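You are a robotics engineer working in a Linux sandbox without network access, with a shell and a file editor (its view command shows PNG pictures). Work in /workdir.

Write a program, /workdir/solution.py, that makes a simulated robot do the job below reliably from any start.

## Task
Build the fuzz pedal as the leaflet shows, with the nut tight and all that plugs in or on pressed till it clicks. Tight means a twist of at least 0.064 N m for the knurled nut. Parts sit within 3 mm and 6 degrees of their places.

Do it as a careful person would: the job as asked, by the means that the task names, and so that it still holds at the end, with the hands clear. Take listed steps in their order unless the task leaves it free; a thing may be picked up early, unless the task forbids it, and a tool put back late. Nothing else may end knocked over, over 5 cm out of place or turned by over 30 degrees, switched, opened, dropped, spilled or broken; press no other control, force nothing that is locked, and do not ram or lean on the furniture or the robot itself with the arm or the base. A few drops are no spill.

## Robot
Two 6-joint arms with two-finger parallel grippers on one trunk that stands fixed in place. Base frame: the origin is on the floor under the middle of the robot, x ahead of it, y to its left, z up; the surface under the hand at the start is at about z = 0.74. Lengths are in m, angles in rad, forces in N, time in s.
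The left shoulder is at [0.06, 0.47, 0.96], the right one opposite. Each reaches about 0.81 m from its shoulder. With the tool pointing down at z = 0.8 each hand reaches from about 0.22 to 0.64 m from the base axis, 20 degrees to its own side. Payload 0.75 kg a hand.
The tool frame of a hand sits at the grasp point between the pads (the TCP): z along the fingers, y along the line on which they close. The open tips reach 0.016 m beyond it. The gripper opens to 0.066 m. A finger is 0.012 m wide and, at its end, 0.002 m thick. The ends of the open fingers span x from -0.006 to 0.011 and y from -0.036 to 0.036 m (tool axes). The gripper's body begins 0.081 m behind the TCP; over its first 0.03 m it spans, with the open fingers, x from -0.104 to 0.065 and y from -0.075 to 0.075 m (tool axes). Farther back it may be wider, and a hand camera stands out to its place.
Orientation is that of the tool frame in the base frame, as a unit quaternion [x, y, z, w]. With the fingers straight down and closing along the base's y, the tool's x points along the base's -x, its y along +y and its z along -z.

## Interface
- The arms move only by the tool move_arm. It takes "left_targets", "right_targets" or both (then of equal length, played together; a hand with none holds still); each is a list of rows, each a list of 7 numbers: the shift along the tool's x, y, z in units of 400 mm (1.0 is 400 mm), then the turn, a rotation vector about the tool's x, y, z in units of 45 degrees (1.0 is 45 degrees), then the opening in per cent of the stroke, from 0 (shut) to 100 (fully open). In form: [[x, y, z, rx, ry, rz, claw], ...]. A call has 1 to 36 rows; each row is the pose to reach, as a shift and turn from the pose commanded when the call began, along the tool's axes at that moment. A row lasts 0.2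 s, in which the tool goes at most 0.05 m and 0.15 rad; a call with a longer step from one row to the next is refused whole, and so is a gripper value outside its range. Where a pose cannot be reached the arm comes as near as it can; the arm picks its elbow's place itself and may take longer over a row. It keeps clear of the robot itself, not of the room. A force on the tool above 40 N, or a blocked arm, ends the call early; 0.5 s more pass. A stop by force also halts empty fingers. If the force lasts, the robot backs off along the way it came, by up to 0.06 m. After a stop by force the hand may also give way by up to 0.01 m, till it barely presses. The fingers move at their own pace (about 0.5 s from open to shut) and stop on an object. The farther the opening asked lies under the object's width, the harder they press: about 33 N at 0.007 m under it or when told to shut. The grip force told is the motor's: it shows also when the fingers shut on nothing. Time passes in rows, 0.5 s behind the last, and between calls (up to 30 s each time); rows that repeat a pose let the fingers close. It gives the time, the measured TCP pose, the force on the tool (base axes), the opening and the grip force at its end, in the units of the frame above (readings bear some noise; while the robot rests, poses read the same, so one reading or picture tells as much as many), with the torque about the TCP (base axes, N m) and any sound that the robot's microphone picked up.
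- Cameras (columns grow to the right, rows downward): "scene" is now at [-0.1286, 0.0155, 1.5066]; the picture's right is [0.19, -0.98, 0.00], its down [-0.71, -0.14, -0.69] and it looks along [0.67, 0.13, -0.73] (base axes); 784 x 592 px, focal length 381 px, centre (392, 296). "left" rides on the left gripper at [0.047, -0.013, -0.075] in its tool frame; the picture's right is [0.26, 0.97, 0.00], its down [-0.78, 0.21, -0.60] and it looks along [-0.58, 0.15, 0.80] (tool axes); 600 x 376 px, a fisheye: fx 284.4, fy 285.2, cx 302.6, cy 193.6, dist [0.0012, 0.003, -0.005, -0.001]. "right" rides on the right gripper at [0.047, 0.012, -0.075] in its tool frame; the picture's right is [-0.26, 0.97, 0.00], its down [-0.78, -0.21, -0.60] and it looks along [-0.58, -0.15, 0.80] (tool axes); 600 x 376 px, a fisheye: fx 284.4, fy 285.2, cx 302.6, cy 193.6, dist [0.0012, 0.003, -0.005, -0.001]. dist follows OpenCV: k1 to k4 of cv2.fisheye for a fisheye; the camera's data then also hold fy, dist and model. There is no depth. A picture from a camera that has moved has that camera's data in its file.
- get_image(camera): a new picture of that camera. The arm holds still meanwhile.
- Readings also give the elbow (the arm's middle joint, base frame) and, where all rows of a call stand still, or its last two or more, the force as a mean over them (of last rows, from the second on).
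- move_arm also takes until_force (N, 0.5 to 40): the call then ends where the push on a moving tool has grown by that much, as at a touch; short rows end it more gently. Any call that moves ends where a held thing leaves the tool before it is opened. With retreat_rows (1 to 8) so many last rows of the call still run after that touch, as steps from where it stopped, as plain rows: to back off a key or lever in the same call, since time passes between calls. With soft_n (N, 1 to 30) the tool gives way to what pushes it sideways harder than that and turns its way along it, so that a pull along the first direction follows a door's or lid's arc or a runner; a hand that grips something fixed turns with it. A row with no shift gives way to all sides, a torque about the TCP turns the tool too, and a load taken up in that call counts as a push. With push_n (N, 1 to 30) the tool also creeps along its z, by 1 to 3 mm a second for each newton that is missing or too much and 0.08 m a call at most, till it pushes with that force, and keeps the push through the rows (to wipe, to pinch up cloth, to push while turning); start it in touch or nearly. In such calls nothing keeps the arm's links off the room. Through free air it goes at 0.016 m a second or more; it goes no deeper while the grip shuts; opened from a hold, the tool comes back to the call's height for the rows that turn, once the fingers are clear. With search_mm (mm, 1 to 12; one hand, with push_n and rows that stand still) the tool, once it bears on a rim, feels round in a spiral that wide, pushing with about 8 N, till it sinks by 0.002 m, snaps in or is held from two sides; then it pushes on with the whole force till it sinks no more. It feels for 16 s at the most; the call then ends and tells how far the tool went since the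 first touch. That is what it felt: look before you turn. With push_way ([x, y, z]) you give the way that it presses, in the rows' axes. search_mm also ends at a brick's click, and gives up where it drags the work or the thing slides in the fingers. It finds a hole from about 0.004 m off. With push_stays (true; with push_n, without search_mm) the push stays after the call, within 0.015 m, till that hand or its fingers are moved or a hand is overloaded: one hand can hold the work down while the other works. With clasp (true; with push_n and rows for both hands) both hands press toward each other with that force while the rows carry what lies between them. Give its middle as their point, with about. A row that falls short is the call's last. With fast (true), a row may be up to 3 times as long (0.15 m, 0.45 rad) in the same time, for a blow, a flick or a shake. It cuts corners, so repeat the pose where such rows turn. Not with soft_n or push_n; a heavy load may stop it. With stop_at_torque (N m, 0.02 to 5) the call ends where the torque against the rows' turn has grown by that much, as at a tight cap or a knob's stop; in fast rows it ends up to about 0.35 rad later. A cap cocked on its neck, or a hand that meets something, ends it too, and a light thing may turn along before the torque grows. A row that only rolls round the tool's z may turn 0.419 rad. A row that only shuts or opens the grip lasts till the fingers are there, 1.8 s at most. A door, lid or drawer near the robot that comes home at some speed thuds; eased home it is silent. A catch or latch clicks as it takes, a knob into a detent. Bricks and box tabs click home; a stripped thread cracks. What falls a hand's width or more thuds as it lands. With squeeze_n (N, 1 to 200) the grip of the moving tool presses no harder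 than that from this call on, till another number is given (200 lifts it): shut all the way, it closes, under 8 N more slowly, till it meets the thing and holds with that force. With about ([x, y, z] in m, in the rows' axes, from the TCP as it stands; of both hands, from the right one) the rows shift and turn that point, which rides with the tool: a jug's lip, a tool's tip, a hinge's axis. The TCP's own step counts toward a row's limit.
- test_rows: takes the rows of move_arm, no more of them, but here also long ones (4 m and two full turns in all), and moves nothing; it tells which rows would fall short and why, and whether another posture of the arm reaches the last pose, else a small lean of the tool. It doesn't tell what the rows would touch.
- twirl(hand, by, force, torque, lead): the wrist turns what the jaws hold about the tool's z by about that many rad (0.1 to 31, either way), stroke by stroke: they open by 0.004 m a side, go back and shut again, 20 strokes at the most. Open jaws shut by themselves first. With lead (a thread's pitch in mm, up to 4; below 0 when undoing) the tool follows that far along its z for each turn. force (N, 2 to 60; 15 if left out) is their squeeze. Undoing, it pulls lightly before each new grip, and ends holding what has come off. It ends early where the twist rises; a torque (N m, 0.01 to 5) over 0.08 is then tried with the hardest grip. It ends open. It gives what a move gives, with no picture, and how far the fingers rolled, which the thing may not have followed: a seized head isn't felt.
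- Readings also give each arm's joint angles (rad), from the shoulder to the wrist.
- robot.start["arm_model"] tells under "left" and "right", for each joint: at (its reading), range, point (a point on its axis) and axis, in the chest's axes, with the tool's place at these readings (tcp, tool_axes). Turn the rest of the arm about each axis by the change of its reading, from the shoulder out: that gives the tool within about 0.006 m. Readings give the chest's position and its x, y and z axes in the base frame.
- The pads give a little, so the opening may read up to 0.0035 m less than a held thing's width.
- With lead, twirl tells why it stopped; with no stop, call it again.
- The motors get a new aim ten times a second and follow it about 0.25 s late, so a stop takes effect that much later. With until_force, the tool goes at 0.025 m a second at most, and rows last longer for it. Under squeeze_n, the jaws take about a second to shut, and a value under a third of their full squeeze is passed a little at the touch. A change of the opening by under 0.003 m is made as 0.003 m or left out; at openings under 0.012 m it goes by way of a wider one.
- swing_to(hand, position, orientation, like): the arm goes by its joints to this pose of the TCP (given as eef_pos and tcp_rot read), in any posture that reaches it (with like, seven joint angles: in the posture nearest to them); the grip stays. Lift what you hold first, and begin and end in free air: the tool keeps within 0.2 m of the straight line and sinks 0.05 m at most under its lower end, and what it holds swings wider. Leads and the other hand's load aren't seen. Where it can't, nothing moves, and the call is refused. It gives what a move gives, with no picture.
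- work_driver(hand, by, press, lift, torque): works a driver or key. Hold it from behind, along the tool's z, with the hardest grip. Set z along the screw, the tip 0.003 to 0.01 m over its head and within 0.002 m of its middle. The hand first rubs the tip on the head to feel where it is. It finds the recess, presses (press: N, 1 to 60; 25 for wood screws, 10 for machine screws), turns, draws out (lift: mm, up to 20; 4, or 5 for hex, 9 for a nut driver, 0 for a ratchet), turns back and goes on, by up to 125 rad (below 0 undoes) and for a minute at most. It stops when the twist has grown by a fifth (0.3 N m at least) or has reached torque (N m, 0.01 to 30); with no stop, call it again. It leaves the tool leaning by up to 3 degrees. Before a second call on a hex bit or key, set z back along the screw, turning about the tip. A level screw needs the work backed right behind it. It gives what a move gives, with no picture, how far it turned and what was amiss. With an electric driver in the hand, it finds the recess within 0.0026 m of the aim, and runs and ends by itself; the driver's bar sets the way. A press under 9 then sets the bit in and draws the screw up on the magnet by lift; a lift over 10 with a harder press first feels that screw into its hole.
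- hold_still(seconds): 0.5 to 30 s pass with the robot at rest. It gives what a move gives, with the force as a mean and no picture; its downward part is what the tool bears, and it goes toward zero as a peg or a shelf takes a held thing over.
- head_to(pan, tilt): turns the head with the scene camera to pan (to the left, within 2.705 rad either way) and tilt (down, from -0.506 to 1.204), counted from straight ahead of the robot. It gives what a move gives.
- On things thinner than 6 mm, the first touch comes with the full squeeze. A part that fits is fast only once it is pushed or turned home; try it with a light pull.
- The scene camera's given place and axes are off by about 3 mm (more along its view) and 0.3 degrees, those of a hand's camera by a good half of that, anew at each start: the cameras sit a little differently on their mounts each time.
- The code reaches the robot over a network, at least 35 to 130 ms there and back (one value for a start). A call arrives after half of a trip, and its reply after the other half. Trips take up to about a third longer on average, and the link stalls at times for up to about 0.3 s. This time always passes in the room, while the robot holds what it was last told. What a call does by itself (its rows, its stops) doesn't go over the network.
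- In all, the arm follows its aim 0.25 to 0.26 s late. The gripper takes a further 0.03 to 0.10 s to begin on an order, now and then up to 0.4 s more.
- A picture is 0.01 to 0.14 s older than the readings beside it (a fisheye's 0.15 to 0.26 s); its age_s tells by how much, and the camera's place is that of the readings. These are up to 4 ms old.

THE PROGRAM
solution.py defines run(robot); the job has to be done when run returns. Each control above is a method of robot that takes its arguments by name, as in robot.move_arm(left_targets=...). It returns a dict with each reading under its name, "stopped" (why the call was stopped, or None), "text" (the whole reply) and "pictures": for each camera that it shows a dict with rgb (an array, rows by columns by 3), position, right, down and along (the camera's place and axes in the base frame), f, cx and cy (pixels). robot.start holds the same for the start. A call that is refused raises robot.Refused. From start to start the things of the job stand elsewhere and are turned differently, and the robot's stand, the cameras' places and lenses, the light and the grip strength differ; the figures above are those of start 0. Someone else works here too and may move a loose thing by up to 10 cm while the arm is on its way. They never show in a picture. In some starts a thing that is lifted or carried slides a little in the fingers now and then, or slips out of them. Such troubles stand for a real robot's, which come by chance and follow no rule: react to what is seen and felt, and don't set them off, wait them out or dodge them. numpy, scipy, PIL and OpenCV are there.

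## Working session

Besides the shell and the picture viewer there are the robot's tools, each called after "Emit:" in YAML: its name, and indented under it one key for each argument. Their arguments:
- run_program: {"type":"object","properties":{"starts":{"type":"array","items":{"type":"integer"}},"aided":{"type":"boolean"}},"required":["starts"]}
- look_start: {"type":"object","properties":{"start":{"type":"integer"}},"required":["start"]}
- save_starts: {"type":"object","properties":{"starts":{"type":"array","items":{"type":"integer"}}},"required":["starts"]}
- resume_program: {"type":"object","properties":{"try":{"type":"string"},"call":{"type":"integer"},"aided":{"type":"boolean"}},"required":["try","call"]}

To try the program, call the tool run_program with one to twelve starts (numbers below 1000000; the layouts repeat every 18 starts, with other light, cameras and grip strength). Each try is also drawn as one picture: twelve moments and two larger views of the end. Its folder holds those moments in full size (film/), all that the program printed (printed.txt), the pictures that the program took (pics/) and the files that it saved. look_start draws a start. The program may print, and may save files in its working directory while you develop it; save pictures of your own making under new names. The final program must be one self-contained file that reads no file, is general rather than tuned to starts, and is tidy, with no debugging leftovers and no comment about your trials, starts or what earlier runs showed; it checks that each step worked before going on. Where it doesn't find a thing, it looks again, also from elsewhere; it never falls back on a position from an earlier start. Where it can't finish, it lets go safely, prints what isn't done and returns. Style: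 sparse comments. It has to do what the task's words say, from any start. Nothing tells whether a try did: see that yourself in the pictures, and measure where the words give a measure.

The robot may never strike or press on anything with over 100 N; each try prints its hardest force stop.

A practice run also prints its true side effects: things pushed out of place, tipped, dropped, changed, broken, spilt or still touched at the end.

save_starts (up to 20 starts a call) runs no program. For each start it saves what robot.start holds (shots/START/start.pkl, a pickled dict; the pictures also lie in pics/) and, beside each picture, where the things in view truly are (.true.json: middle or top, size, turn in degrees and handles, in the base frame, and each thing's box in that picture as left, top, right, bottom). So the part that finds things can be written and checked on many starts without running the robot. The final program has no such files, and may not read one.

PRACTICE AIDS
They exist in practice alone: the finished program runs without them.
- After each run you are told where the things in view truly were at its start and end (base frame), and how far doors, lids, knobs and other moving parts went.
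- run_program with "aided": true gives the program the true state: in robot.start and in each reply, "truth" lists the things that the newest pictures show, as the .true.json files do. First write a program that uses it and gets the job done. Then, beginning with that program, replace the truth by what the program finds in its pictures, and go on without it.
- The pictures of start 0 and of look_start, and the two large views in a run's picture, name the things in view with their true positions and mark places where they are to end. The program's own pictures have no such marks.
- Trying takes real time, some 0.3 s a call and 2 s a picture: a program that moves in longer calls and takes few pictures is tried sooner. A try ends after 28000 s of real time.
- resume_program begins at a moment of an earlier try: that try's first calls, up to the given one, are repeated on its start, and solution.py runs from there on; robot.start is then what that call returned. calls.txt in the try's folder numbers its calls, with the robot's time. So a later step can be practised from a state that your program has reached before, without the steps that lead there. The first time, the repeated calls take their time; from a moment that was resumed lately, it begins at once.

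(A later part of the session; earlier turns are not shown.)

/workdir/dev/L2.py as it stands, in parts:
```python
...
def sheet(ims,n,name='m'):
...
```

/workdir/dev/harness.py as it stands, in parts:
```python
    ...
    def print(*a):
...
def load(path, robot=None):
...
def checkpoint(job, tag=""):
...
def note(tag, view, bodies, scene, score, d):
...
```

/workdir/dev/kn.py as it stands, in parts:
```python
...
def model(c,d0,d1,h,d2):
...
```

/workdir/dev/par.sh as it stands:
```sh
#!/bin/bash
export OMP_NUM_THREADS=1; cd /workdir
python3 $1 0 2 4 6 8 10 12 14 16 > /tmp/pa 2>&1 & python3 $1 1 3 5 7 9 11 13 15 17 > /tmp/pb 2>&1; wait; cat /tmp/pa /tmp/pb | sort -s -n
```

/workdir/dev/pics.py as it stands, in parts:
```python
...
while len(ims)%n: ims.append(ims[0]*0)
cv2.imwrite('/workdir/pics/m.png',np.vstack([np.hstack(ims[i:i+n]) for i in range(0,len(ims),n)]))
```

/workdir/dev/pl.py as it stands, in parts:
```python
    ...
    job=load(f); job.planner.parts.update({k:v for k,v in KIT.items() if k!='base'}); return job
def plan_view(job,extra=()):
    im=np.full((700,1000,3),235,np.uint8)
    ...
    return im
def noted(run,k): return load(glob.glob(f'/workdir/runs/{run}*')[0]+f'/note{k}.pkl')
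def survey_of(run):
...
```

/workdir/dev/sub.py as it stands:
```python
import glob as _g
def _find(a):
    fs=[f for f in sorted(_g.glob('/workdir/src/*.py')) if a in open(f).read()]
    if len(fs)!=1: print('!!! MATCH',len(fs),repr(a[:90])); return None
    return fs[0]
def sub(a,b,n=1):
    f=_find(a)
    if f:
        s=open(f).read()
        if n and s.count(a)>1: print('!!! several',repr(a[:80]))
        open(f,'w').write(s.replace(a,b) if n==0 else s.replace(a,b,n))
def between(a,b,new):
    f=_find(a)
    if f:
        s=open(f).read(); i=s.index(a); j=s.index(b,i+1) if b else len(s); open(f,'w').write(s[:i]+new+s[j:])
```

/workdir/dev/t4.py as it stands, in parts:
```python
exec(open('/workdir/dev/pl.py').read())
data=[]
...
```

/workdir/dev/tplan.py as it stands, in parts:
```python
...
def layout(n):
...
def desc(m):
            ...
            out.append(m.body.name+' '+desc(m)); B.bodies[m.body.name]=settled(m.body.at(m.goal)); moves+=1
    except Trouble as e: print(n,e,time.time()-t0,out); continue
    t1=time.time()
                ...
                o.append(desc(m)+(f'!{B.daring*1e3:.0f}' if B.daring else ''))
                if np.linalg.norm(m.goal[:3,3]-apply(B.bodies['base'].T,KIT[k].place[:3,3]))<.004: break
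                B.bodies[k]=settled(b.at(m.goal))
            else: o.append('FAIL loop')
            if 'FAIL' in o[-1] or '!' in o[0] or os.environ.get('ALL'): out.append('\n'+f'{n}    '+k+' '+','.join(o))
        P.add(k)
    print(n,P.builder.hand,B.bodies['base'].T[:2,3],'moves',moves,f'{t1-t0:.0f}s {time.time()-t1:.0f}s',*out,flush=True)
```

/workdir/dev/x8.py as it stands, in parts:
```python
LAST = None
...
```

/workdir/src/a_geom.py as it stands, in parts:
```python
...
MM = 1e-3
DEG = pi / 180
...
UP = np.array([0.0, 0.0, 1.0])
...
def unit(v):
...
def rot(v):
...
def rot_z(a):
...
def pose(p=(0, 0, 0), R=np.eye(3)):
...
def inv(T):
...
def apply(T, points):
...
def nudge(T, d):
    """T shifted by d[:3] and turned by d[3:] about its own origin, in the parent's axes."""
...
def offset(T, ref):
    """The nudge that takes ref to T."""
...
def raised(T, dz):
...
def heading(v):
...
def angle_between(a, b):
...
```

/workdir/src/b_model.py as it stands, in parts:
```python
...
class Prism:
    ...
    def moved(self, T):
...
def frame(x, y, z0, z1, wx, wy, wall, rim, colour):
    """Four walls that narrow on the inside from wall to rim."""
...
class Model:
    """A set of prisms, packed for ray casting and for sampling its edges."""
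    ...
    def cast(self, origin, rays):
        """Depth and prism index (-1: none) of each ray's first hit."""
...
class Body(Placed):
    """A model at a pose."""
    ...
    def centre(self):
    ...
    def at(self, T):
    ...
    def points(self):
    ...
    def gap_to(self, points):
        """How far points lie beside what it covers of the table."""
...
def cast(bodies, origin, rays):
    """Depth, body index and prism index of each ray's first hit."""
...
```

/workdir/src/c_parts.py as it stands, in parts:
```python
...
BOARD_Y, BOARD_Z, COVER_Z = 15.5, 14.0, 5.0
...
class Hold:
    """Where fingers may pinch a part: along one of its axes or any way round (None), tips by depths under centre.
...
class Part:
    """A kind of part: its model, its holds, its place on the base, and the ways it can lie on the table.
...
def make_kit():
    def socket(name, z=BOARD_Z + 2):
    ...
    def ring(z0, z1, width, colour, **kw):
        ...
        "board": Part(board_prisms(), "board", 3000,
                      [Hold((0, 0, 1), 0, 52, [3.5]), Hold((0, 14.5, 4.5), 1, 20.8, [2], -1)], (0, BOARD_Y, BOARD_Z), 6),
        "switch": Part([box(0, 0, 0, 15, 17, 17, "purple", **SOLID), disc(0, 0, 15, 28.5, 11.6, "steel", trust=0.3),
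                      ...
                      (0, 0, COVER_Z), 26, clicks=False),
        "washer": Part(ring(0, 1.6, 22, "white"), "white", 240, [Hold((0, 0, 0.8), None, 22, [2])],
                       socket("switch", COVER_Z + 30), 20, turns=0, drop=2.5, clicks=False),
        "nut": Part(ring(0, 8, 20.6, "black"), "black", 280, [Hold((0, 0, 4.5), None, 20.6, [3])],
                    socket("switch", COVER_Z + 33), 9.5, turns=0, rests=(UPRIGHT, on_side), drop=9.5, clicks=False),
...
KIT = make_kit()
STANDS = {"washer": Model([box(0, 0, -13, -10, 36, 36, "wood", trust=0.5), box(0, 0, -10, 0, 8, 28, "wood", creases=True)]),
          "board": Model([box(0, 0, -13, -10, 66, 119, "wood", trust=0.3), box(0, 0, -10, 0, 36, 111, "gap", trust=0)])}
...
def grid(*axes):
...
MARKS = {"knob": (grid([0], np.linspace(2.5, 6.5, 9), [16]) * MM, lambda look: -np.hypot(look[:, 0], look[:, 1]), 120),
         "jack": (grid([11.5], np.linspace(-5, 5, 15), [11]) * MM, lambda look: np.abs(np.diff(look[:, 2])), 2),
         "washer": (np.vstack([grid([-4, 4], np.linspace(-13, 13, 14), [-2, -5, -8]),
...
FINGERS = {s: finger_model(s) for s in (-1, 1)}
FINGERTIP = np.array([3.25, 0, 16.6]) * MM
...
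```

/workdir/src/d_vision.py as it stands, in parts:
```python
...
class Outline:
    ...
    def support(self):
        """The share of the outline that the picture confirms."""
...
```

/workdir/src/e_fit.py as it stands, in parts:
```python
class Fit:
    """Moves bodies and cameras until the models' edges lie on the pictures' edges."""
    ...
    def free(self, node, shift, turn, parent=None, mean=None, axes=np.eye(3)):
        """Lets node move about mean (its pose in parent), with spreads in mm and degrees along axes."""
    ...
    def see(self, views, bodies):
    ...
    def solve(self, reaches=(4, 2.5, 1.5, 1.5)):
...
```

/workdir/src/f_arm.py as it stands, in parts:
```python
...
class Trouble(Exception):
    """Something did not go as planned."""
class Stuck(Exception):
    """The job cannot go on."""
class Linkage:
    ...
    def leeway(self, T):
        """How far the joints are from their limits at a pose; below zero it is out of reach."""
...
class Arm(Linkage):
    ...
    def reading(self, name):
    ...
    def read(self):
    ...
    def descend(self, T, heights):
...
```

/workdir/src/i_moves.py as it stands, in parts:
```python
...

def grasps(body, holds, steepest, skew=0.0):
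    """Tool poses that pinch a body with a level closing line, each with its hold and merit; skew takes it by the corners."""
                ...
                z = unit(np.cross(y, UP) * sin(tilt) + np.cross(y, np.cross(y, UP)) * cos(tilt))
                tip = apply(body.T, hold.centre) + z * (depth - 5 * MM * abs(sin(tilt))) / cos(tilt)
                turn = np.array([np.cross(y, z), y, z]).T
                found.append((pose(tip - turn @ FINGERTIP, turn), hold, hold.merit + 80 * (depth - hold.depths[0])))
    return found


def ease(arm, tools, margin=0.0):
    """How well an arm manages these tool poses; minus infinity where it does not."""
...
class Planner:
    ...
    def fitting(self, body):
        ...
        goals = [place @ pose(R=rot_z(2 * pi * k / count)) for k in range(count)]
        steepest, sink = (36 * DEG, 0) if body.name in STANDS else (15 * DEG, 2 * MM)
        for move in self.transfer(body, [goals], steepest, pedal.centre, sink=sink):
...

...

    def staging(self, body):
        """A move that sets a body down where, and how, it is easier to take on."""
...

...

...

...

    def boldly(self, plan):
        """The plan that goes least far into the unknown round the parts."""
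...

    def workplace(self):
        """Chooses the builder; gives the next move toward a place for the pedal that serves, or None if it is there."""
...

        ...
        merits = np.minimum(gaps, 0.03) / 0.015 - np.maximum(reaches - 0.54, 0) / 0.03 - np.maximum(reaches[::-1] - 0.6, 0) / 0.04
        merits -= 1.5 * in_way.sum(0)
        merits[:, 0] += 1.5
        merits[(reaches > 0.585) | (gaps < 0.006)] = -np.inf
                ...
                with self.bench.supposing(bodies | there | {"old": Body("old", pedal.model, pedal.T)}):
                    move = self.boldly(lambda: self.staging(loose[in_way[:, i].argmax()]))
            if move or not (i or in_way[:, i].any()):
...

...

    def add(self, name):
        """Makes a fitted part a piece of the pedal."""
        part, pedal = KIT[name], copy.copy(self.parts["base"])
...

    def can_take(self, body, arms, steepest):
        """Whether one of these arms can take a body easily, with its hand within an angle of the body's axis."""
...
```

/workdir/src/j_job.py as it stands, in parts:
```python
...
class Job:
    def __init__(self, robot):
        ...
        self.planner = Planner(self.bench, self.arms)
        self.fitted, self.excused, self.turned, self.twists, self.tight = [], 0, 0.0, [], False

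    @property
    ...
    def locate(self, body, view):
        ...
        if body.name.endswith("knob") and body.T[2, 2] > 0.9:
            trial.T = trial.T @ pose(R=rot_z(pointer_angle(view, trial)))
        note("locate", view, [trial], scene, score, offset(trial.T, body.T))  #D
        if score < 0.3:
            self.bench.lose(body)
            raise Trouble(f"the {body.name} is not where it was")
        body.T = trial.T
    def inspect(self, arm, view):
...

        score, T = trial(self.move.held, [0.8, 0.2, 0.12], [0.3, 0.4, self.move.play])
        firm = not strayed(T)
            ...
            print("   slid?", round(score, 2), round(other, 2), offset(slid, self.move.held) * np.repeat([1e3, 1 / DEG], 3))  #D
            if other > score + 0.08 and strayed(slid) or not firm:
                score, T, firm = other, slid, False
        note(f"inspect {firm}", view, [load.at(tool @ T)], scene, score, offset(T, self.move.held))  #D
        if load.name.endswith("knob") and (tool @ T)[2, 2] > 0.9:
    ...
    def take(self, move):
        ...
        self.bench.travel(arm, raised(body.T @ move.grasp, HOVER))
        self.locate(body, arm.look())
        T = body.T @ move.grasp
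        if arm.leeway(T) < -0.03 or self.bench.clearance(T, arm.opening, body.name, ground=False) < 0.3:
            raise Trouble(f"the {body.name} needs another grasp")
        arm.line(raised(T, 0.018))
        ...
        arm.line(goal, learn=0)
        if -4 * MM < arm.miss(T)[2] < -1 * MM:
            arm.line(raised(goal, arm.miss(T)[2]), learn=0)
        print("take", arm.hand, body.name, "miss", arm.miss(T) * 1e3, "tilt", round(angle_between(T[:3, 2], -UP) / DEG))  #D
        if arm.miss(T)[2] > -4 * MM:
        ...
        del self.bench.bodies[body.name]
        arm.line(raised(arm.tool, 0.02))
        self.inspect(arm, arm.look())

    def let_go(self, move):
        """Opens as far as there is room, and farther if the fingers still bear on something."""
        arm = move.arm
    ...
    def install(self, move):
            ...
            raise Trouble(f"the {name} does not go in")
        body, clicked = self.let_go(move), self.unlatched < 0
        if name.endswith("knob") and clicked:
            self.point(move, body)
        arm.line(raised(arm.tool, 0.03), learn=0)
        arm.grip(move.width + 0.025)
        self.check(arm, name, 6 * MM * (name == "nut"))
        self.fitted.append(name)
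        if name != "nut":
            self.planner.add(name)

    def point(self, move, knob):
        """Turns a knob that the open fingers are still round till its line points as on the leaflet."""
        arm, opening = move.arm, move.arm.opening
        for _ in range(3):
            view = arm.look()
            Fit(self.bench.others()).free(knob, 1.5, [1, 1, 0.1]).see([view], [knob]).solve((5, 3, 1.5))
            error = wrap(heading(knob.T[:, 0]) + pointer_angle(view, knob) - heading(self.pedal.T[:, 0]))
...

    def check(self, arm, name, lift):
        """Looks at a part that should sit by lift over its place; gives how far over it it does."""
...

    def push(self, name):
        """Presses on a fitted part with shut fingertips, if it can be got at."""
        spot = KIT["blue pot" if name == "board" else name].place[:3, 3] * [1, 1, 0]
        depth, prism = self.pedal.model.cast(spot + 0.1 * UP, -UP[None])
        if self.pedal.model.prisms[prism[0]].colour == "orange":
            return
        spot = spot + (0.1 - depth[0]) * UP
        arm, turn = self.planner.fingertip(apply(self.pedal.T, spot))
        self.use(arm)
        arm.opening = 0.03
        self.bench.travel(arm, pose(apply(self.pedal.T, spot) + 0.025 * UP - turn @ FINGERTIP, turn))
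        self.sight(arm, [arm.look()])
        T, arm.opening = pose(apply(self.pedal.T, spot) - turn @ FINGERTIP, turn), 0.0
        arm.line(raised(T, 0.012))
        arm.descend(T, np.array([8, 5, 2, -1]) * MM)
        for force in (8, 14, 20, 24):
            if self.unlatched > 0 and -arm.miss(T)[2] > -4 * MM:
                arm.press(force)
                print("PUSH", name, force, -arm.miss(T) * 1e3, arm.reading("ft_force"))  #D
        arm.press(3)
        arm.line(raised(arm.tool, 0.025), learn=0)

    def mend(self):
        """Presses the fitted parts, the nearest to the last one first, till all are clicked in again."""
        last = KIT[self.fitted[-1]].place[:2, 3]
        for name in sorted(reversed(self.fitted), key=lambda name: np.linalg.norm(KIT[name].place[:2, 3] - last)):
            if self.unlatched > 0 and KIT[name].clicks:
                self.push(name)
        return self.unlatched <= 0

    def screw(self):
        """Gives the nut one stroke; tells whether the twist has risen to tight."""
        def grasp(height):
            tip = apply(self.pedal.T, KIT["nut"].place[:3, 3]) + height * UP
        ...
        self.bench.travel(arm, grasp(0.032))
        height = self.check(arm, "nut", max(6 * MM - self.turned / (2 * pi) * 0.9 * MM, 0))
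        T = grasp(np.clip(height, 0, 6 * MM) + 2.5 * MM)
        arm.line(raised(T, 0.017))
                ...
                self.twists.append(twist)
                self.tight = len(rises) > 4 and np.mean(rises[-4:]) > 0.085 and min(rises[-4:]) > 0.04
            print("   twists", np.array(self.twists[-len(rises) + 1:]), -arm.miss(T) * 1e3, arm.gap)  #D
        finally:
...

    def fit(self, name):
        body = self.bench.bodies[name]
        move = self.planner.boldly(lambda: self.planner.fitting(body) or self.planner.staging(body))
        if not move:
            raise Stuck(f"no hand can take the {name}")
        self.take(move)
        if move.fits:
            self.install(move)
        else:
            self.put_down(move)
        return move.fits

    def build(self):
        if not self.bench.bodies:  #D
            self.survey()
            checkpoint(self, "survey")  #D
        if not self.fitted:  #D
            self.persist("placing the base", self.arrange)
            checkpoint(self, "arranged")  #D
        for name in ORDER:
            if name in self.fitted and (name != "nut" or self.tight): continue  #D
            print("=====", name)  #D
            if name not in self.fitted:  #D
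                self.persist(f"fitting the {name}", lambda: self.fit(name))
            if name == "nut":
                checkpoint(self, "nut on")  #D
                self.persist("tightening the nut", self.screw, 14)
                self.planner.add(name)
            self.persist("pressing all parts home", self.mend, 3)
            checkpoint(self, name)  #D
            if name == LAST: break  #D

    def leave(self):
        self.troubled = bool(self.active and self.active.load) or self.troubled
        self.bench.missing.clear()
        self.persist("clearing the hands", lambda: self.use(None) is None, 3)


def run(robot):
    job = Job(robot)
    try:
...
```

```bash
cd /workdir && export OMP_NUM_THREADS=1 && cat > dev/p1.py <<'EOF'
exec(open('/workdir/dev/sub.py').read())
# parts
sub('''                      [Hold((0, 0, 1), 0, 52, [3.5]), Hold((0, 14.5, 4.5), 1, 20.8, [2], -1)], (0, BOARD_Y, BOARD_Z), 6),''',
'''                      [Hold((0, y, 1), 0, 52, [3.5], -abs(y) / 30) for y in (0, 14, -9)] + [Hold((0, -7, 3), 0, 52, [2], -1.5)],
                      (0, BOARD_Y, BOARD_Z), 6),''')
sub('''        "washer": Part(ring(0, 1.6, 22, "white"), "white", 240, [Hold((0, 0, 0.8), None, 22, [2])],
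                       socket("switch", COVER_Z + 30), 20, turns=0, drop=2.5, clicks=False),''',
'''        "washer": Part(ring(0, 1.6, 22, "white"), "white", 240,
                       [Hold((0, 0, 0.8), None, 22, [depth], merit) for depth, merit in ((4, 0), (0.3, -3))],
                       socket("switch", COVER_Z + 30), 18, turns=0, drop=4.5, clicks=False),''')
sub('''"jack": (grid([11.5], np.linspace(-5, 5, 15), [11]) * MM, lambda look: np.abs(np.diff(look[:, 2])), 2),''',
'''"jack": (grid([12], np.linspace(-5, 5, 15), [11]) * MM, lambda look: np.abs(np.diff(look[:, 2])) - 0.055, 2),''')
# grasps
sub('''def grasps(body, holds, steepest, skew=0.0):''','''def pad_middle(turn, depth):
    """The middle of the level line across the pads that lies depth over their lowest corner, in the tool's frame."""
    corners = FINGERS[1].prisms[0].points[[0, 1, 5, 4]] * [1, 0, 1]
    heights = corners @ turn[2] - (corners @ turn[2]).min() - depth
    return np.mean([a + (b - a) * h / (h - k) for a, b, h, k in
                    zip(corners, np.roll(corners, 1, 0), heights, np.roll(heights, 1)) if h * k < 0], 0)


def grasps(body, holds, steepest, skew=0.0):''')
sub('''                tip = apply(body.T, hold.centre) + z * (depth - 5 * MM * abs(sin(tilt))) / cos(tilt)
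                turn = np.array([np.cross(y, z), y, z]).T
                found.append((pose(tip - turn @ FINGERTIP, turn), hold, hold.merit + 80 * (depth - hold.depths[0])))''',
'''                turn = np.array([np.cross(y, z), y, z]).T
                if hold.axis is None and abs(R[2, 2]) > 0.9:
                    middle = pad_middle(turn, depth)
                else:
                    middle = FINGERTIP - UP * (depth - 5 * MM * abs(sin(tilt))) / cos(tilt)
                found.append((pose(apply(body.T, hold.centre) - turn @ middle, turn), hold, hold.merit + 80 * (depth - hold.depths[0])))''')
# workplace
sub('''        merits -= 1.5 * in_way.sum(0)
''','''        merits -= 1.5 * in_way.sum(0) + np.maximum(0.285 - work[..., 0].min(1), 0) / 0.005
''')
sub('''    def workplace(self):''','''    def clearing(self, body):
        """A move that takes a close neighbour of a body away."""
        gaps = {other: other.gap_to(body.points).min() for other in self.bench.others(body.name)
                if other.name in KIT and other.name not in ("base", *STANDS)}
        moves = (self.boldly(lambda: self.staging(other)) for other in sorted(gaps, key=gaps.get) if gaps[other] < 0.03)
        return next(filter(None, moves), None)

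    def workplace(self):''')
between('''    def add(self, name):
        """Makes a fitted''','''    def can_take(''','''    def assemble(self, names):
        """Makes these parts pieces of the pedal."""
        pedal = self.parts["base"] = copy.copy(KIT["base"])
        prisms = list(pedal.model.prisms)
        for name in names:
            prisms += [prism.moved(KIT[name].place) for prism in KIT[name].model.prisms]
            if KIT[name].model.radius > 0.04:
                pedal.key, pedal.area = KIT[name].key, KIT[name].area
        pedal.model = self.bench.bodies["base"].model = Model(prisms)

''')
# locate
sub('''            trial.T = trial.T @ pose(R=rot_z(pointer_angle(view, trial)))
''','''            trial.T = trial.T @ pose(R=rot_z(pointer_angle(view, trial)))
        if body.name.endswith("jack") and body.T[2, 2] > 0.9:
            turned = trial.at(trial.T)
            trial = turned if orient([view], turned, scene) > 0.01 else trial
''')
# inspect
sub('''        score, T = trial(self.move.held, [0.8, 0.2, 0.12], [0.3, 0.4, self.move.play])''',
'''        score, T = trial(self.move.held, [0.8, 0.2, 1.5 if load.model.radius > 0.04 else 0.12], [0.3, 0.4, self.move.play])''')
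sub('''            if other > score + 0.08 and strayed(slid) or not firm:
                score, T, firm = other, slid, False
''','''            firm = firm and not (strayed(slid) and other > score + 0.08 and (other > 0.4 or score < 0.2))
            if not firm or other > score + 0.15:
                score, T = other, slid
''')
# take
sub('''        self.locate(body, arm.look())
        T = body.T @ move.grasp
        if arm.leeway(T) < -0.03 or self.bench.clearance(T, arm.opening, body.name, ground=False) < 0.3:''',
'''        self.locate(body, arm.look())
        T = body.T @ move.grasp
        turned = np.linalg.norm(offset(T, arm.tool)[3:]) > 25 * DEG
        if turned or arm.leeway(T) < -0.03 or self.bench.clearance(T, arm.opening, body.name, ground=False) < 0.3:''')
sub('''        if -4 * MM < arm.miss(T)[2] < -1 * MM:
            arm.line(raised(goal, arm.miss(T)[2]), learn=0)
''','''        miss = arm.miss(T)
        if miss[2] > -4 * MM and not (-1 * MM < miss[2] < 2 * MM and hypot(*miss[:2]) < 2.5 * MM):
            print("TRIM", miss * 1e3)  #D
            arm.line(nudge(goal, np.r_[miss * [0.5, 0.5, 1], 0, 0, 0]), learn=0)
''')
sub('''        arm.line(raised(arm.tool, 0.02))
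        self.inspect(arm, arm.look())

''','''        arm.line(raised(arm.tool, 0.02))
        if not self.inspect(arm, arm.look()) and angle_between(arm.load.T[:3, 2], move.held[:3, 2]) < 4 * DEG:
            move.held = pose(arm.load.T[:3, 3], move.held[:3, :3])

''')
# install
sub('''        body, clicked = self.let_go(move), self.unlatched < 0
        if name.endswith("knob") and clicked:
            self.point(move, body)
        arm.line(raised(arm.tool, 0.03), learn=0)
        arm.grip(move.width + 0.025)
        self.check(arm, name, 6 * MM * (name == "nut"))
        self.fitted.append(name)
        if name != "nut":
            self.planner.add(name)
''','''        self.fitted.append(name)
        self.sure = self.unlatched <= 0
        body = self.let_go(move)
        if name.endswith("knob") and self.unlatched <= 0:
            self.point(move, body)
        arm.line(raised(arm.tool, 0.03), learn=0)
        arm.grip(move.width + 0.025)
        if not part.clicks:
            self.sure = self.verify(arm, name)
''')
between('''    def check(self, arm, name, lift):''','''    def push(self''','''    def check(self, view, name, lift):
        """Looks at a part that should sit by lift over its place; gives how far over it it does, or None if it is not there."""
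        part = KIT[name]
        body = Body(name, part.model, raised(self.pedal.T @ part.place, lift))
        if name != "cover":
            view.others = [body]
            self.sight(view.arm, [view])
            view.others, body.T = [], raised(self.pedal.T @ part.place, lift)
        scene = self.bench.others()
        fit = Fit(scene).free(body, [0.5, 0.5, 2], [1, 1, 2]).see([view], [body]).solve((5, 3, 1.5))
        off = offset(body.T, self.pedal.T @ part.place)
        note("check", view, [body], scene, fit.support(), off)  #D
        return off[2] if fit.support() > 0.2 else None

    def verify(self, arm, name):
        """Whether a part that does not click is seen in its place, from here or else from other sides."""
        views, lift = [arm.look()], 6 * MM * (name == "nut")
        while self.check(views[-1], name, lift) is None:
            view = len(views) < 3 and self.peer(apply(self.pedal.T, KIT[name].place[:3, 3]), views)
            if not view:
                return False
            views.append(view)
        return True

''')
between('''    def push(self''','''    def screw(self''','''    def push(self, name):
        """Presses on a fitted part with shut fingertips, if it can be got at."""
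        spot = KIT["blue pot" if name == "board" else name].place[:3, 3] * [1, 1, 0]
        depth, prism = self.pedal.model.cast(spot + 0.1 * UP, -UP[None])
        if self.pedal.model.prisms[prism[0]].colour == "orange":
            return True
        spot = spot + (0.1 - depth[0]) * UP
        arm, turn = self.planner.fingertip(apply(self.pedal.T, spot))
        self.use(arm)
        arm.opening = 0.03
        self.bench.travel(arm, pose(apply(self.pedal.T, spot) + 0.025 * UP - turn @ FINGERTIP, turn))
        self.sight(arm, [arm.look()])
        T, arm.opening = pose(apply(self.pedal.T, spot) - turn @ FINGERTIP, turn), 0.0
        for _ in range(3):
            arm.line(raised(T, 0.012))
            if arm.descend(T, np.array([8, 5, 2, -1]) * MM) < 1.8 * MM:
                break
        for force in (8, 14, 20, 24):
            if self.unlatched > 0 and -arm.miss(T)[2] > -4 * MM:
                arm.press(force)
                print("PUSH", name, force, -arm.miss(T) * 1e3, arm.reading("ft_force"))  #D
        arm.press(3)
        arm.line(raised(arm.tool, 0.025), learn=0)
        return True

    def mend(self, names):
        """Presses these parts in turn till all fitted parts are clicked in; tells whether they are."""
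        for name in names:
            if self.unlatched > 0 and KIT[name].clicks:
                self.persist(f"pressing the {name}", lambda: self.push(name), 4)
        return self.unlatched <= 0

''')
sub('''        height = self.check(arm, "nut", max(6 * MM - self.turned / (2 * pi) * 0.9 * MM, 0))
        T = grasp(np.clip(height, 0, 6 * MM) + 2.5 * MM)''','''        expected = max(6 * MM - self.turned / (2 * pi) * 0.9 * MM, 0)
        height = self.check(arm.look(), "nut", expected) or expected
        T = grasp(np.clip(height, 0, 6 * MM) + 2.5 * MM)''')
sub('''                self.tight = len(rises) > 4 and np.mean(rises[-4:]) > 0.085 and min(rises[-4:]) > 0.04
''','''                self.tight = any(len(rises) > n and np.mean(rises[-n:]) > least and min(rises[-n:]) > 0.04
                                 for n, least in ((4, 0.095), (14, 0.075)))
''')
between('''    def fit(self, name):''','''    def leave(self''','''    def fit(self, name):
        """Makes one move toward fitting a part; tells whether that has fitted it."""
        body = self.bench.bodies[name]
        move = self.planner.boldly(lambda: self.planner.fitting(body) or self.planner.staging(body)) or self.planner.clearing(body)
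        if not move:
            self.bench.lose(body)
            raise Trouble(f"no hand can take the {name}")
        self.take(move)
        if not move.fits:
            self.put_down(move)
        elif self.bench.clearance(move.goal @ inv(move.arm.load.T), move.width, None, ground=False) < -1:
            raise Trouble(f"the {name} sits badly in the fingers")
        else:
            self.install(move)
        return move.fits

    def disown(self, name):
        """Counts a part that does not sit right as loose again."""
        self.fitted.remove(name)
        self.planner.assemble(self.fitted)
        body = self.bench.bodies[name] = Body(name, KIT[name].model, self.pedal.T @ KIT[name].place)
        if name.endswith("jack"):
            body.T = body.T @ pose(R=rot_z(pi))
        if not KIT[name].clicks:
            self.bench.lose(body)

    def add(self, name):
        """Fits a part, anew if it does not sit right, and sees to it that all is still clicked in."""
        for chances in (2, 1, 0):
            self.persist(f"fitting the {name}", lambda: name in self.fitted or self.fit(name))
            if name == "nut" and self.sure:
                checkpoint(self, "nut on")  #D
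                self.persist("tightening the nut", self.screw, 14)
            self.planner.assemble(self.fitted)
            if self.sure or KIT[name].clicks and self.mend([name] * 2):
                break
            if not chances:
                raise Stuck(f"the {name} does not sit right")
            print("DISOWN", name)  #D
            self.disown(name)
        nearest = sorted(reversed(self.fitted), key=lambda other: np.linalg.norm((KIT[other].place - KIT[name].place)[:2, 3]))
        nearest = [other for other in nearest if KIT[other].clicks]
        if not self.mend(nearest[:1] * 2 + nearest[1:] + nearest[:2]):
            print(f"A part near the {name} came loose and was not heard to click in again.")
            self.excused += self.unlatched

    def build(self):
        if not self.bench.bodies:  #D<
            self.survey()  #D>
            checkpoint(self, "survey")  #D
        if not self.fitted:  #D<
            self.persist("placing the base", self.arrange)  #D>
            checkpoint(self, "arranged")  #D
        for name in ORDER:
            if name in self.fitted and (name != "nut" or self.tight): continue  #D
            print("=====", name)  #D
            self.add(name)
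            checkpoint(self, name)  #D
            if name == LAST: break  #D

''')
sub('''        self.fitted, self.excused, self.turned, self.twists, self.tight = [], 0, 0.0, [], False
''','''        self.fitted, self.sure, self.excused = [], False, 0
        self.turned, self.twists, self.tight = 0.0, [], False
''')
EOF
python3 dev/p1.py; sed -i 's/        P.add(k)/        P.assemble(ORDER[:ORDER.index(k)+1]); B.bodies.pop(k,None)/; s/except Trouble as e/except Stuck as e/' dev/tplan.py; grep -n "self.sure" src/j_job.py; time dev/par.sh dev/tplan.py
```

```text
22:        self.fitted, self.sure, self.excused = [], False, 0
327:        self.sure = self.unlatched <= 0
334:            self.sure = self.verify(arm, name)
504:            if name == "nut" and self.sure:
508:            if self.sure or KIT[name].clicks and self.mend([name] * 2):
Still running in the background as job /tmp/bash_jobs.1000/cc619bb05c28 (pid 8998).
```

```bash
cd /workdir && cat > dev/p1.py <<'EOF'
exec(open('/workdir/dev/sub.py').read())
sub('''        self.sure = self.unlatched <= 0
        body = self.let_go(move)
        if name.endswith("knob") and self.unlatched <= 0:
''','''        self.sure = not part.clicks or self.unlatched <= 0
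        body = self.let_go(move)
        if name.endswith("knob"):
''')
EOF
python3 dev/p1.py; sleep 240; cat /tmp/pa /tmp/pb
```

```text
0 left [0.34 0.05] moves 34 6s 576s base l21>21 
0    washer r21>21,FAIL[0.33 0.02] up 1.0 gap -30 far 0.63 ['l reach 438 take 0 tilts []', 'r reach 350 take 0 tilts []'] spots 120 
0    nut r7>7,FAIL[0.33 0.02] up 1.0 gap -30 far 0.63 ['l reach 224 take 0 tilts []', 'r reach 179 take 0 tilts []'] spots 122
1 right [ 0.36 -0.07] moves 29 3s 549s 
1    washer r0>0,FAIL[ 0.34 -0.07] up 1.0 gap -30 far 0.60 ['l reach 171 take 0 tilts []', 'r reach 486 take 0 tilts []'] spots 125 
1    nut l14>14,FAIL[ 0.34 -0.07] up 1.0 gap -30 far 0.60 ['l reach 89 take 0 tilts []', 'r reach 248 take 0 tilts []'] spots 127
```

```bash
cd /workdir && kill -- -$(cat /tmp/bash_jobs.1000/cc619bb05c28/pid); sed -i "s/if np.linalg.norm(m.goal\[:3,3\]-apply(B.bodies\['base'\].T,KIT\[k\].place\[:3,3\]))<.004: break/if m.fits: break/; s/or os.environ.get('ALL')/or k in('washer','board') or os.environ.get('ALL')/; s/'\\\\n'+f'{n}    '+k/'| '+k/" dev/tplan.py; sed -i 's/^            out.append(m.body.name+. .+desc(m)); B.bodies\[m.body.name\]=settled(m.body.at(m.goal)); moves+=1/&\n            if m.body.name=="base": break/' dev/tplan.py; time timeout 560 dev/par.sh dev/tplan.py
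```

```text
0 left [0.34 0.05] moves 32 3s 10s base l21>21 | board l7>7 | washer r21>21
1 right [ 0.36 -0.07] moves 27 3s 10s | board r21>21 | washer r0>0
2 right [ 0.33 -0.04] moves 28 3s 9s base l7>7 | board l14>14 | washer r21>21
3 left [0.31 0.06] moves 28 3s 12s base r7>7~6 | board l14>14 | washer r21>21
4 right [ 0.34 -0.01] moves 29 3s 12s base r7>8 | board l14>14 | switch r21>21,r0>0,r0>0,r0>0,r0>0,FAIL loop | washer r0>0
5 left [0.33 0.06] moves 27 3s 7s base l7>7 | board l14>14 | washer r21>21
6 right [ 0.34 -0.13] moves 30 393s 9s cap r0>0 base r28>28 | board l35>35 | washer r0>0
7 left [0.39 0.05] moves 33 3s 16s base r7>7 | board r21>21 | washer r14>14
8 left [0.31 0.03] moves 27 3s 6s base r7>7 | board r14>14 | washer r0>0
9 right [ 0.37 -0.04] moves 28 3s 8s base r7>7 | board l7>7 | washer r0>0
10 right [ 0.36 -0.04] moves 31 3s 14s base r7>7~6 | board r21>21 | washer r0>0
11 there is no room to build in 19.537482738494873 []
12 right [ 0.34 -0.06] moves 31 3s 14s base r0>0~6 | board r7>7 | washer r0>0
13 right [ 0.39 -0.13] moves 26 3s 7s | board r7>7 | washer r0>0
14 right [ 0.36 -0.04] moves 27 3s 6s base r7>7 | board l0>0 | washer r0>0
15 right [ 0.31 -0.09] moves 29 3s 7s base r0>0 | board l7>7 | washer r0>0
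16 right [ 0.36 -0.09] moves 29 3s 11s base r7>8 | board r28>28 | washer r0>1
17 right [ 0.34 -0.07] moves 27 12s 7s switch r36>36 base r7>7 | board l7>7 | washer r0>0
real	8m29.101s
user	10m18.194s
sys	0m14.787s
```

```bash
cd /workdir && export OMP_NUM_THREADS=1 && cat > dev/t5.py <<'EOF'
exec(open('/workdir/dev/tplan.py').read().split("if __name__")[0])
for n in range(18):
    B,P=layout(n); P.builder=P.arms[0]; row=[]
    for k in ('washer','board'):
        b=B.bodies[k]; r=[]
        for B.daring in (0,0.06):
            o=grasps(b,P.parts[b.name].holds[:1 if k=='washer' else 3],pi); tools=np.array([t for t,_,_ in o])
            for a in P.arms:
                e=ease(a,tools); ok=np.nonzero(e>-np.inf)[0]; tk=[i for i in ok if P.taking(b,tools[i],o[i][1])[0]]
                t=sorted({round(angle_between(-tools[i][:3,2],UP)/DEG) for i in tk})
                r.append(f"{a.hand[0]}{t[0] if t else '-'}({len(tk)})")
        row.append(f"{k} {b.centre[:2]} {' '.join(r)}")
    print(n,*row)
EOF
python3 dev/t5.py
```

```text
0 washer [ 0.56 -0.16] l-(0) r0(60) l-(0) r0(67) board [0.47 0.1 ] l0(54) r-(0) l0(54) r-(0)
1 washer [ 0.46 -0.28] l-(0) r0(79) l-(0) r0(126) board [0.4  0.06] l1(67) r14(31) l1(67) r14(31)
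2 washer [ 0.52 -0.07] l-(0) r7(55) l-(0) r7(55) board [0.44 0.22] l0(75) r-(0) l0(75) r-(0)
3 washer [ 0.57 -0.16] l-(0) r0(48) l-(0) r0(68) board [0.5  0.06] l7(34) r-(0) l7(34) r-(0)
4 washer [ 0.54 -0.27] l-(0) r0(99) l-(0) r0(100) board [0.46 0.06] l0(48) r35(11) l0(48) r35(11)
5 washer [ 0.44 -0.17] l-(0) r0(111) l-(0) r0(118) board [0.54 0.1 ] l14(29) r-(0) l14(29) r-(0)
6 washer [ 0.56 -0.27] l-(0) r0(76) l-(0) r0(92) board [0.53 0.1 ] l0(42) r-(0) l0(42) r-(0)
7 washer [ 0.6  -0.27] l-(0) r0(92) l-(0) r0(95) board [ 0.48 -0.05] l-(0) r1(40) l-(0) r1(40)
8 washer [ 0.53 -0.25] l-(0) r0(95) l-(0) r0(99) board [ 0.4  -0.08] l-(0) r0(67) l-(0) r0(67)
9 washer [ 0.53 -0.22] l-(0) r0(82) l-(0) r0(106) board [0.47 0.12] l0(54) r-(0) l0(54) r-(0)
10 washer [ 0.44 -0.15] l49(1) r0(145) l49(1) r0(145) board [0.42 0.04] l0(53) r14(30) l0(53) r14(30)
11 washer [ 0.65 -0.07] l-(0) r42(3) l-(0) r42(3) board [0.48 0.19] l0(62) r-(0) l0(62) r-(0)
12 washer [ 0.46 -0.35] l-(0) r0(99) l-(0) r0(113) board [ 0.47 -0.06] l28(18) r1(48) l28(18) r1(48)
13 washer [ 0.46 -0.32] l-(0) r0(94) l-(0) r0(114) board [ 0.42 -0.05] l21(24) r0(54) l21(24) r0(54)
14 washer [ 0.51 -0.27] l-(0) r0(70) l-(0) r0(104) board [0.48 0.1 ] l0(53) r-(0) l0(53) r-(0)
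15 washer [ 0.52 -0.24] l-(0) r0(67) l-(0) r0(85) board [0.48 0.09] l0(46) r-(0) l0(46) r-(0)
16 washer [ 0.49 -0.26] l-(0) r0(88) l-(0) r0(109) board [0.44 0.01] l0(41) r-(0) l0(41) r-(0)
17 washer [ 0.48 -0.26] l-(0) r0(122) l-(0) r0(122) board [0.4  0.05] l0(53) r-(0) l0(53) r-(0)
```

```bash
cd /workdir && export OMP_NUM_THREADS=1 && sed -i 's/steepest, sink = (36 \* DEG, 0) if/steepest, sink = (50 * DEG, 0) if/' src/h_plan.py && cat > dev/t5.py <<'EOF'
exec(open('/workdir/dev/tplan.py').read().split("if __name__")[0])
exec(open('/workdir/dev/pl.py').read().split('def plan_view')[1].join(['def plan_view','']).split('def noted')[0])
B,P=layout(4)
m=P.workplace(); B.bodies['base']=m.body.at(m.goal)
k='switch'; P.assemble(ORDER[:ORDER.index(k)]); [B.bodies.pop(x) for x in ORDER[:ORDER.index(k)]]
for i in range(2):
    b=B.bodies[k]; m=P.fitting(b) or P.staging(b); B.bodies[k]=settled(b.at(m.goal)); print(desc(m),B.bodies[k].T[:3,3],B.bodies[k].T[2,2])
b=B.bodies[k]; ped=B.bodies['base']; print(ped.T[:3,3],heading(ped.T[:,0])/DEG, apply(ped.T,KIT[k].place[:3,3]))
o=grasps(b,KIT[k].holds,15*DEG); tools=np.array([t for t,_,_ in o])
for a in P.arms:
  for j in range(4):
    goal=ped.T@KIT[k].place@pose(R=rot_z(j*pi/2)); ends=goal@inv(b.T)@tools; e=ease(a,ends,0.07)
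    c=[B.clearance(raised(E,-2*MM),oo[1].width+LET_GO,k) for E,oo in zip(ends,o)]
    print(a.hand,j,(e>-np.inf).sum(),np.max(c),max([cc for cc,ee in zip(c,e) if ee>-np.inf],default=None))
class J: bench=B; arms=P.arms; planner=P
cv2.imwrite('/workdir/pics/m.png',plan_view(J))
EOF
python3 dev/t5.py
```

```text
r21>21 [ 0.47 -0.23  0.75] -0.12669293823601746
r0>0 [ 0.38 -0.23  0.75] -0.12669293823601746
[ 0.34 -0.01  0.74] -149.99999999999997 [0.33 0.   0.76]
left 0 0 -7.190075671205214 None
left 1 0 -10.613207547169804 None
left 2 0 -16.50423791159431 None
left 3 0 -7.190075671205214 None
right 0 0 -7.190075671205214 None
right 1 0 -10.613207547169804 None
right 2 0 -16.50423791159431 None
right 3 0 -7.190075671205214 None
```

```bash
cd /workdir && export OMP_NUM_THREADS=1 && sed -i "s/^b=B.bodies\[k\]; ped=/B.bodies[k].T=pose([0.38,-0.23,TABLE]); b=B.bodies[k]; ped=/" dev/t5.py && python3 dev/t5.py
```

```text
r21>21 [ 0.47 -0.23  0.75] -0.12669293823601746
r0>0 [ 0.38 -0.23  0.75] -0.12669293823601746
[ 0.34 -0.01  0.74] -149.99999999999997 [0.33 0.   0.76]
left 0 42 1.503570981080065 1.503570981080065
left 1 42 1.503570981080065 1.503570981080065
left 2 42 1.503570981080065 1.503570981080065
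left 3 42 1.503570981080065 1.503570981080065
right 0 54 1.503570981080065 1.503570981080065
right 1 54 1.503570981080065 1.503570981080065
right 2 54 1.503570981080065 1.503570981080065
right 3 54 1.503570981080065 1.503570981080065
```

View /workdir/pics/m.png

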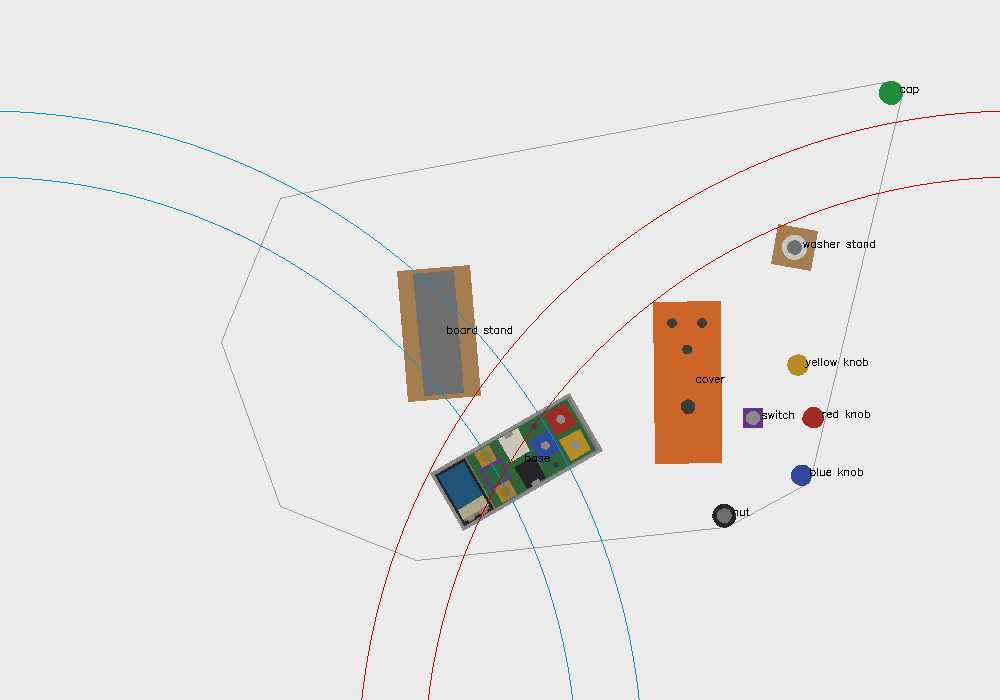

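```bash
cd /workdir && export OMP_NUM_THREADS=1 && cat > dev/p1.py <<'EOF'
exec(open('/workdir/dev/sub.py').read())
between('''    def staging(self, body):''','''    def boldly(''','''    def staging(self, body, in_way=False):
        """A move that sets a body down where, and how, it is easier to take on."""
        R, spots = body.T[:3, :3], self.spots(body)
        tipped = angle_between(R[:, 2], UP)
        hinge = unit(np.cross(R[:, 2], UP)) if 0.3 < tipped < 2.8 else R[:, 1]

        def search(turns, good=lambda moved: True, skew=0.0):
            sets = ([resting(body.model, rot_z(yaw) @ rot(hinge * turn) @ R, spot)
                     for yaw in np.arange(12) * pi / 6 for turn in turns] for spot in spots)
            return self.transfer(body, ([goal for goal in goals if self.bench.gap_round(body.at(goal)) > 0.008 and good(body.at(goal))]
                                        for goals in sets), skew=skew)

        def handier(arms, skew=0.0):
            for steepest in [30 * DEG] if tipped < 0.3 else tipped - np.array([48, 41, 34]) * DEG:
                if self.can_take(body, arms, steepest) and not in_way:
                    break
                yield from search([0], lambda moved: self.can_take(moved, arms, steepest), skew)

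        if tipped > 2.3:
            return next(search([pi / 2, -pi / 2]), None)
        raising = [tipped, tipped - 8 * DEG, tipped - 16 * DEG] if tipped > 0.3 else [0]
        ready = (move for move in search(raising) if self.fitting(settled(body.at(move.goal))))
        return next(itertools.chain(ready, handier([self.builder]), search(raising) if tipped > 0.3 else (), handier(self.arms),
                                    handier(self.arms, 15 * DEG), handier(self.arms, 32 * DEG)), None)

''')
sub('''self.boldly(lambda: self.staging(other))''','''self.boldly(lambda: self.staging(other, True))''')
sub('''self.staging(loose[in_way[:, i].argmax()]))''','''self.staging(loose[in_way[:, i].argmax()], True))''')
EOF
python3 dev/p1.py; time timeout 575 dev/par.sh dev/tplan.py
```

```text
real	9m35.003s
user	2m22.117s
sys	0m7.253s
```

```bash
cat /tmp/pa /tmp/pb | sort -n; pkill -f tplan.py
```

```text
0 left [0.34 0.05] moves 32 3s 11s base l21>21 | board l7>7 | washer r21>21
1 right [ 0.36 -0.07] moves 27 3s 9s | board r21>21 | washer r0>0
2 right [ 0.33 -0.04] moves 28 2s 36s base l7>7 | board l14>14 | washer r21>21
3 left [0.31 0.06] moves 26 3s 9s base r7>7~6 | board l14>14 | washer r21>21
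4 right [ 0.34 -0.01] moves 27 3s 10s base r7>8 | board l14>14 | washer r0>0
5 left [0.33 0.06] moves 27 3s 7s base l7>7 | board l14>14 | washer r21>21
7 left [0.39 0.05] moves 33 3s 22s base r7>7 | board r21>21 | washer r14>14
9 right [ 0.37 -0.04] moves 27 3s 7s base r7>7 | board l7>7 | washer r0>0
11 there is no room to build in 17.74373745918274 []
13 right [ 0.39 -0.13] moves 26 3s 8s | board r7>7 | washer r0>0
15 right [ 0.31 -0.09] moves 29 3s 13s base r0>0 | board l7>7 | washer r0>0
17 right [ 0.34 -0.07] moves 27 31s 6s switch r36>36 base r7>7 | board l14>14 | washer r0>0
```

```bash
cd /workdir && export OMP_NUM_THREADS=1 && cat > dev/t5.py <<'EOF'
exec(open('/workdir/dev/tplan.py').read().split("if __name__")[0])
exec(open('/workdir/dev/pl.py').read().split('def plan_view')[1].join(['def plan_view','']).split('def noted')[0])
ims=[]
for n in (11,6):
    B,P=layout(n); P.builder=P.arms[1]
    class J: bench=B; arms=P.arms; planner=P
    ims.append(plan_view(J)[:,100:900])
sheet(ims,2)
B,P=layout(11); P.builder=P.arms[1]; b=B.bodies['washer']
o=grasps(b,P.parts[b.name].holds[:1],pi); tools=np.array([t for t,_,_ in o]); a=P.arms[1]
e=ease(a,tools)
for i in np.nonzero(e>-np.inf)[0]:
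    print(round(angle_between(-tools[i][:3,2],UP)/DEG), round(heading(tools[i][:3,2])/DEG), round(e[i],2), P.taking(b,tools[i],o[i][1]), B.clearance(tools[i],.027,'washer').round(2), B.clearance(tools[i],.027,'washer',False).round(2))
EOF
python3 dev/t5.py | head -50
```

```text
42 15 -0.45 (0.012, np.float64(0.37589274527001626)) 1.5 1.5
49 15 -0.49 (0, -inf) 0.59 0.59
42 30 -0.3 (0.012, np.float64(0.37589274527001626)) 1.5 1.5
42 45 -0.34 (0, -inf) 1.5 1.5
49 45 -0.56 (0, -inf) 1.47 1.47
49 60 -0.63 (0, -inf) -1.32 -1.32
42 15 -0.42 (0, -inf) -1.16 -1.16
42 30 -0.45 (0.012, np.float64(0.37589274527001626)) 1.5 1.5
42 45 -0.31 (0, -inf) 1.22 1.22
```

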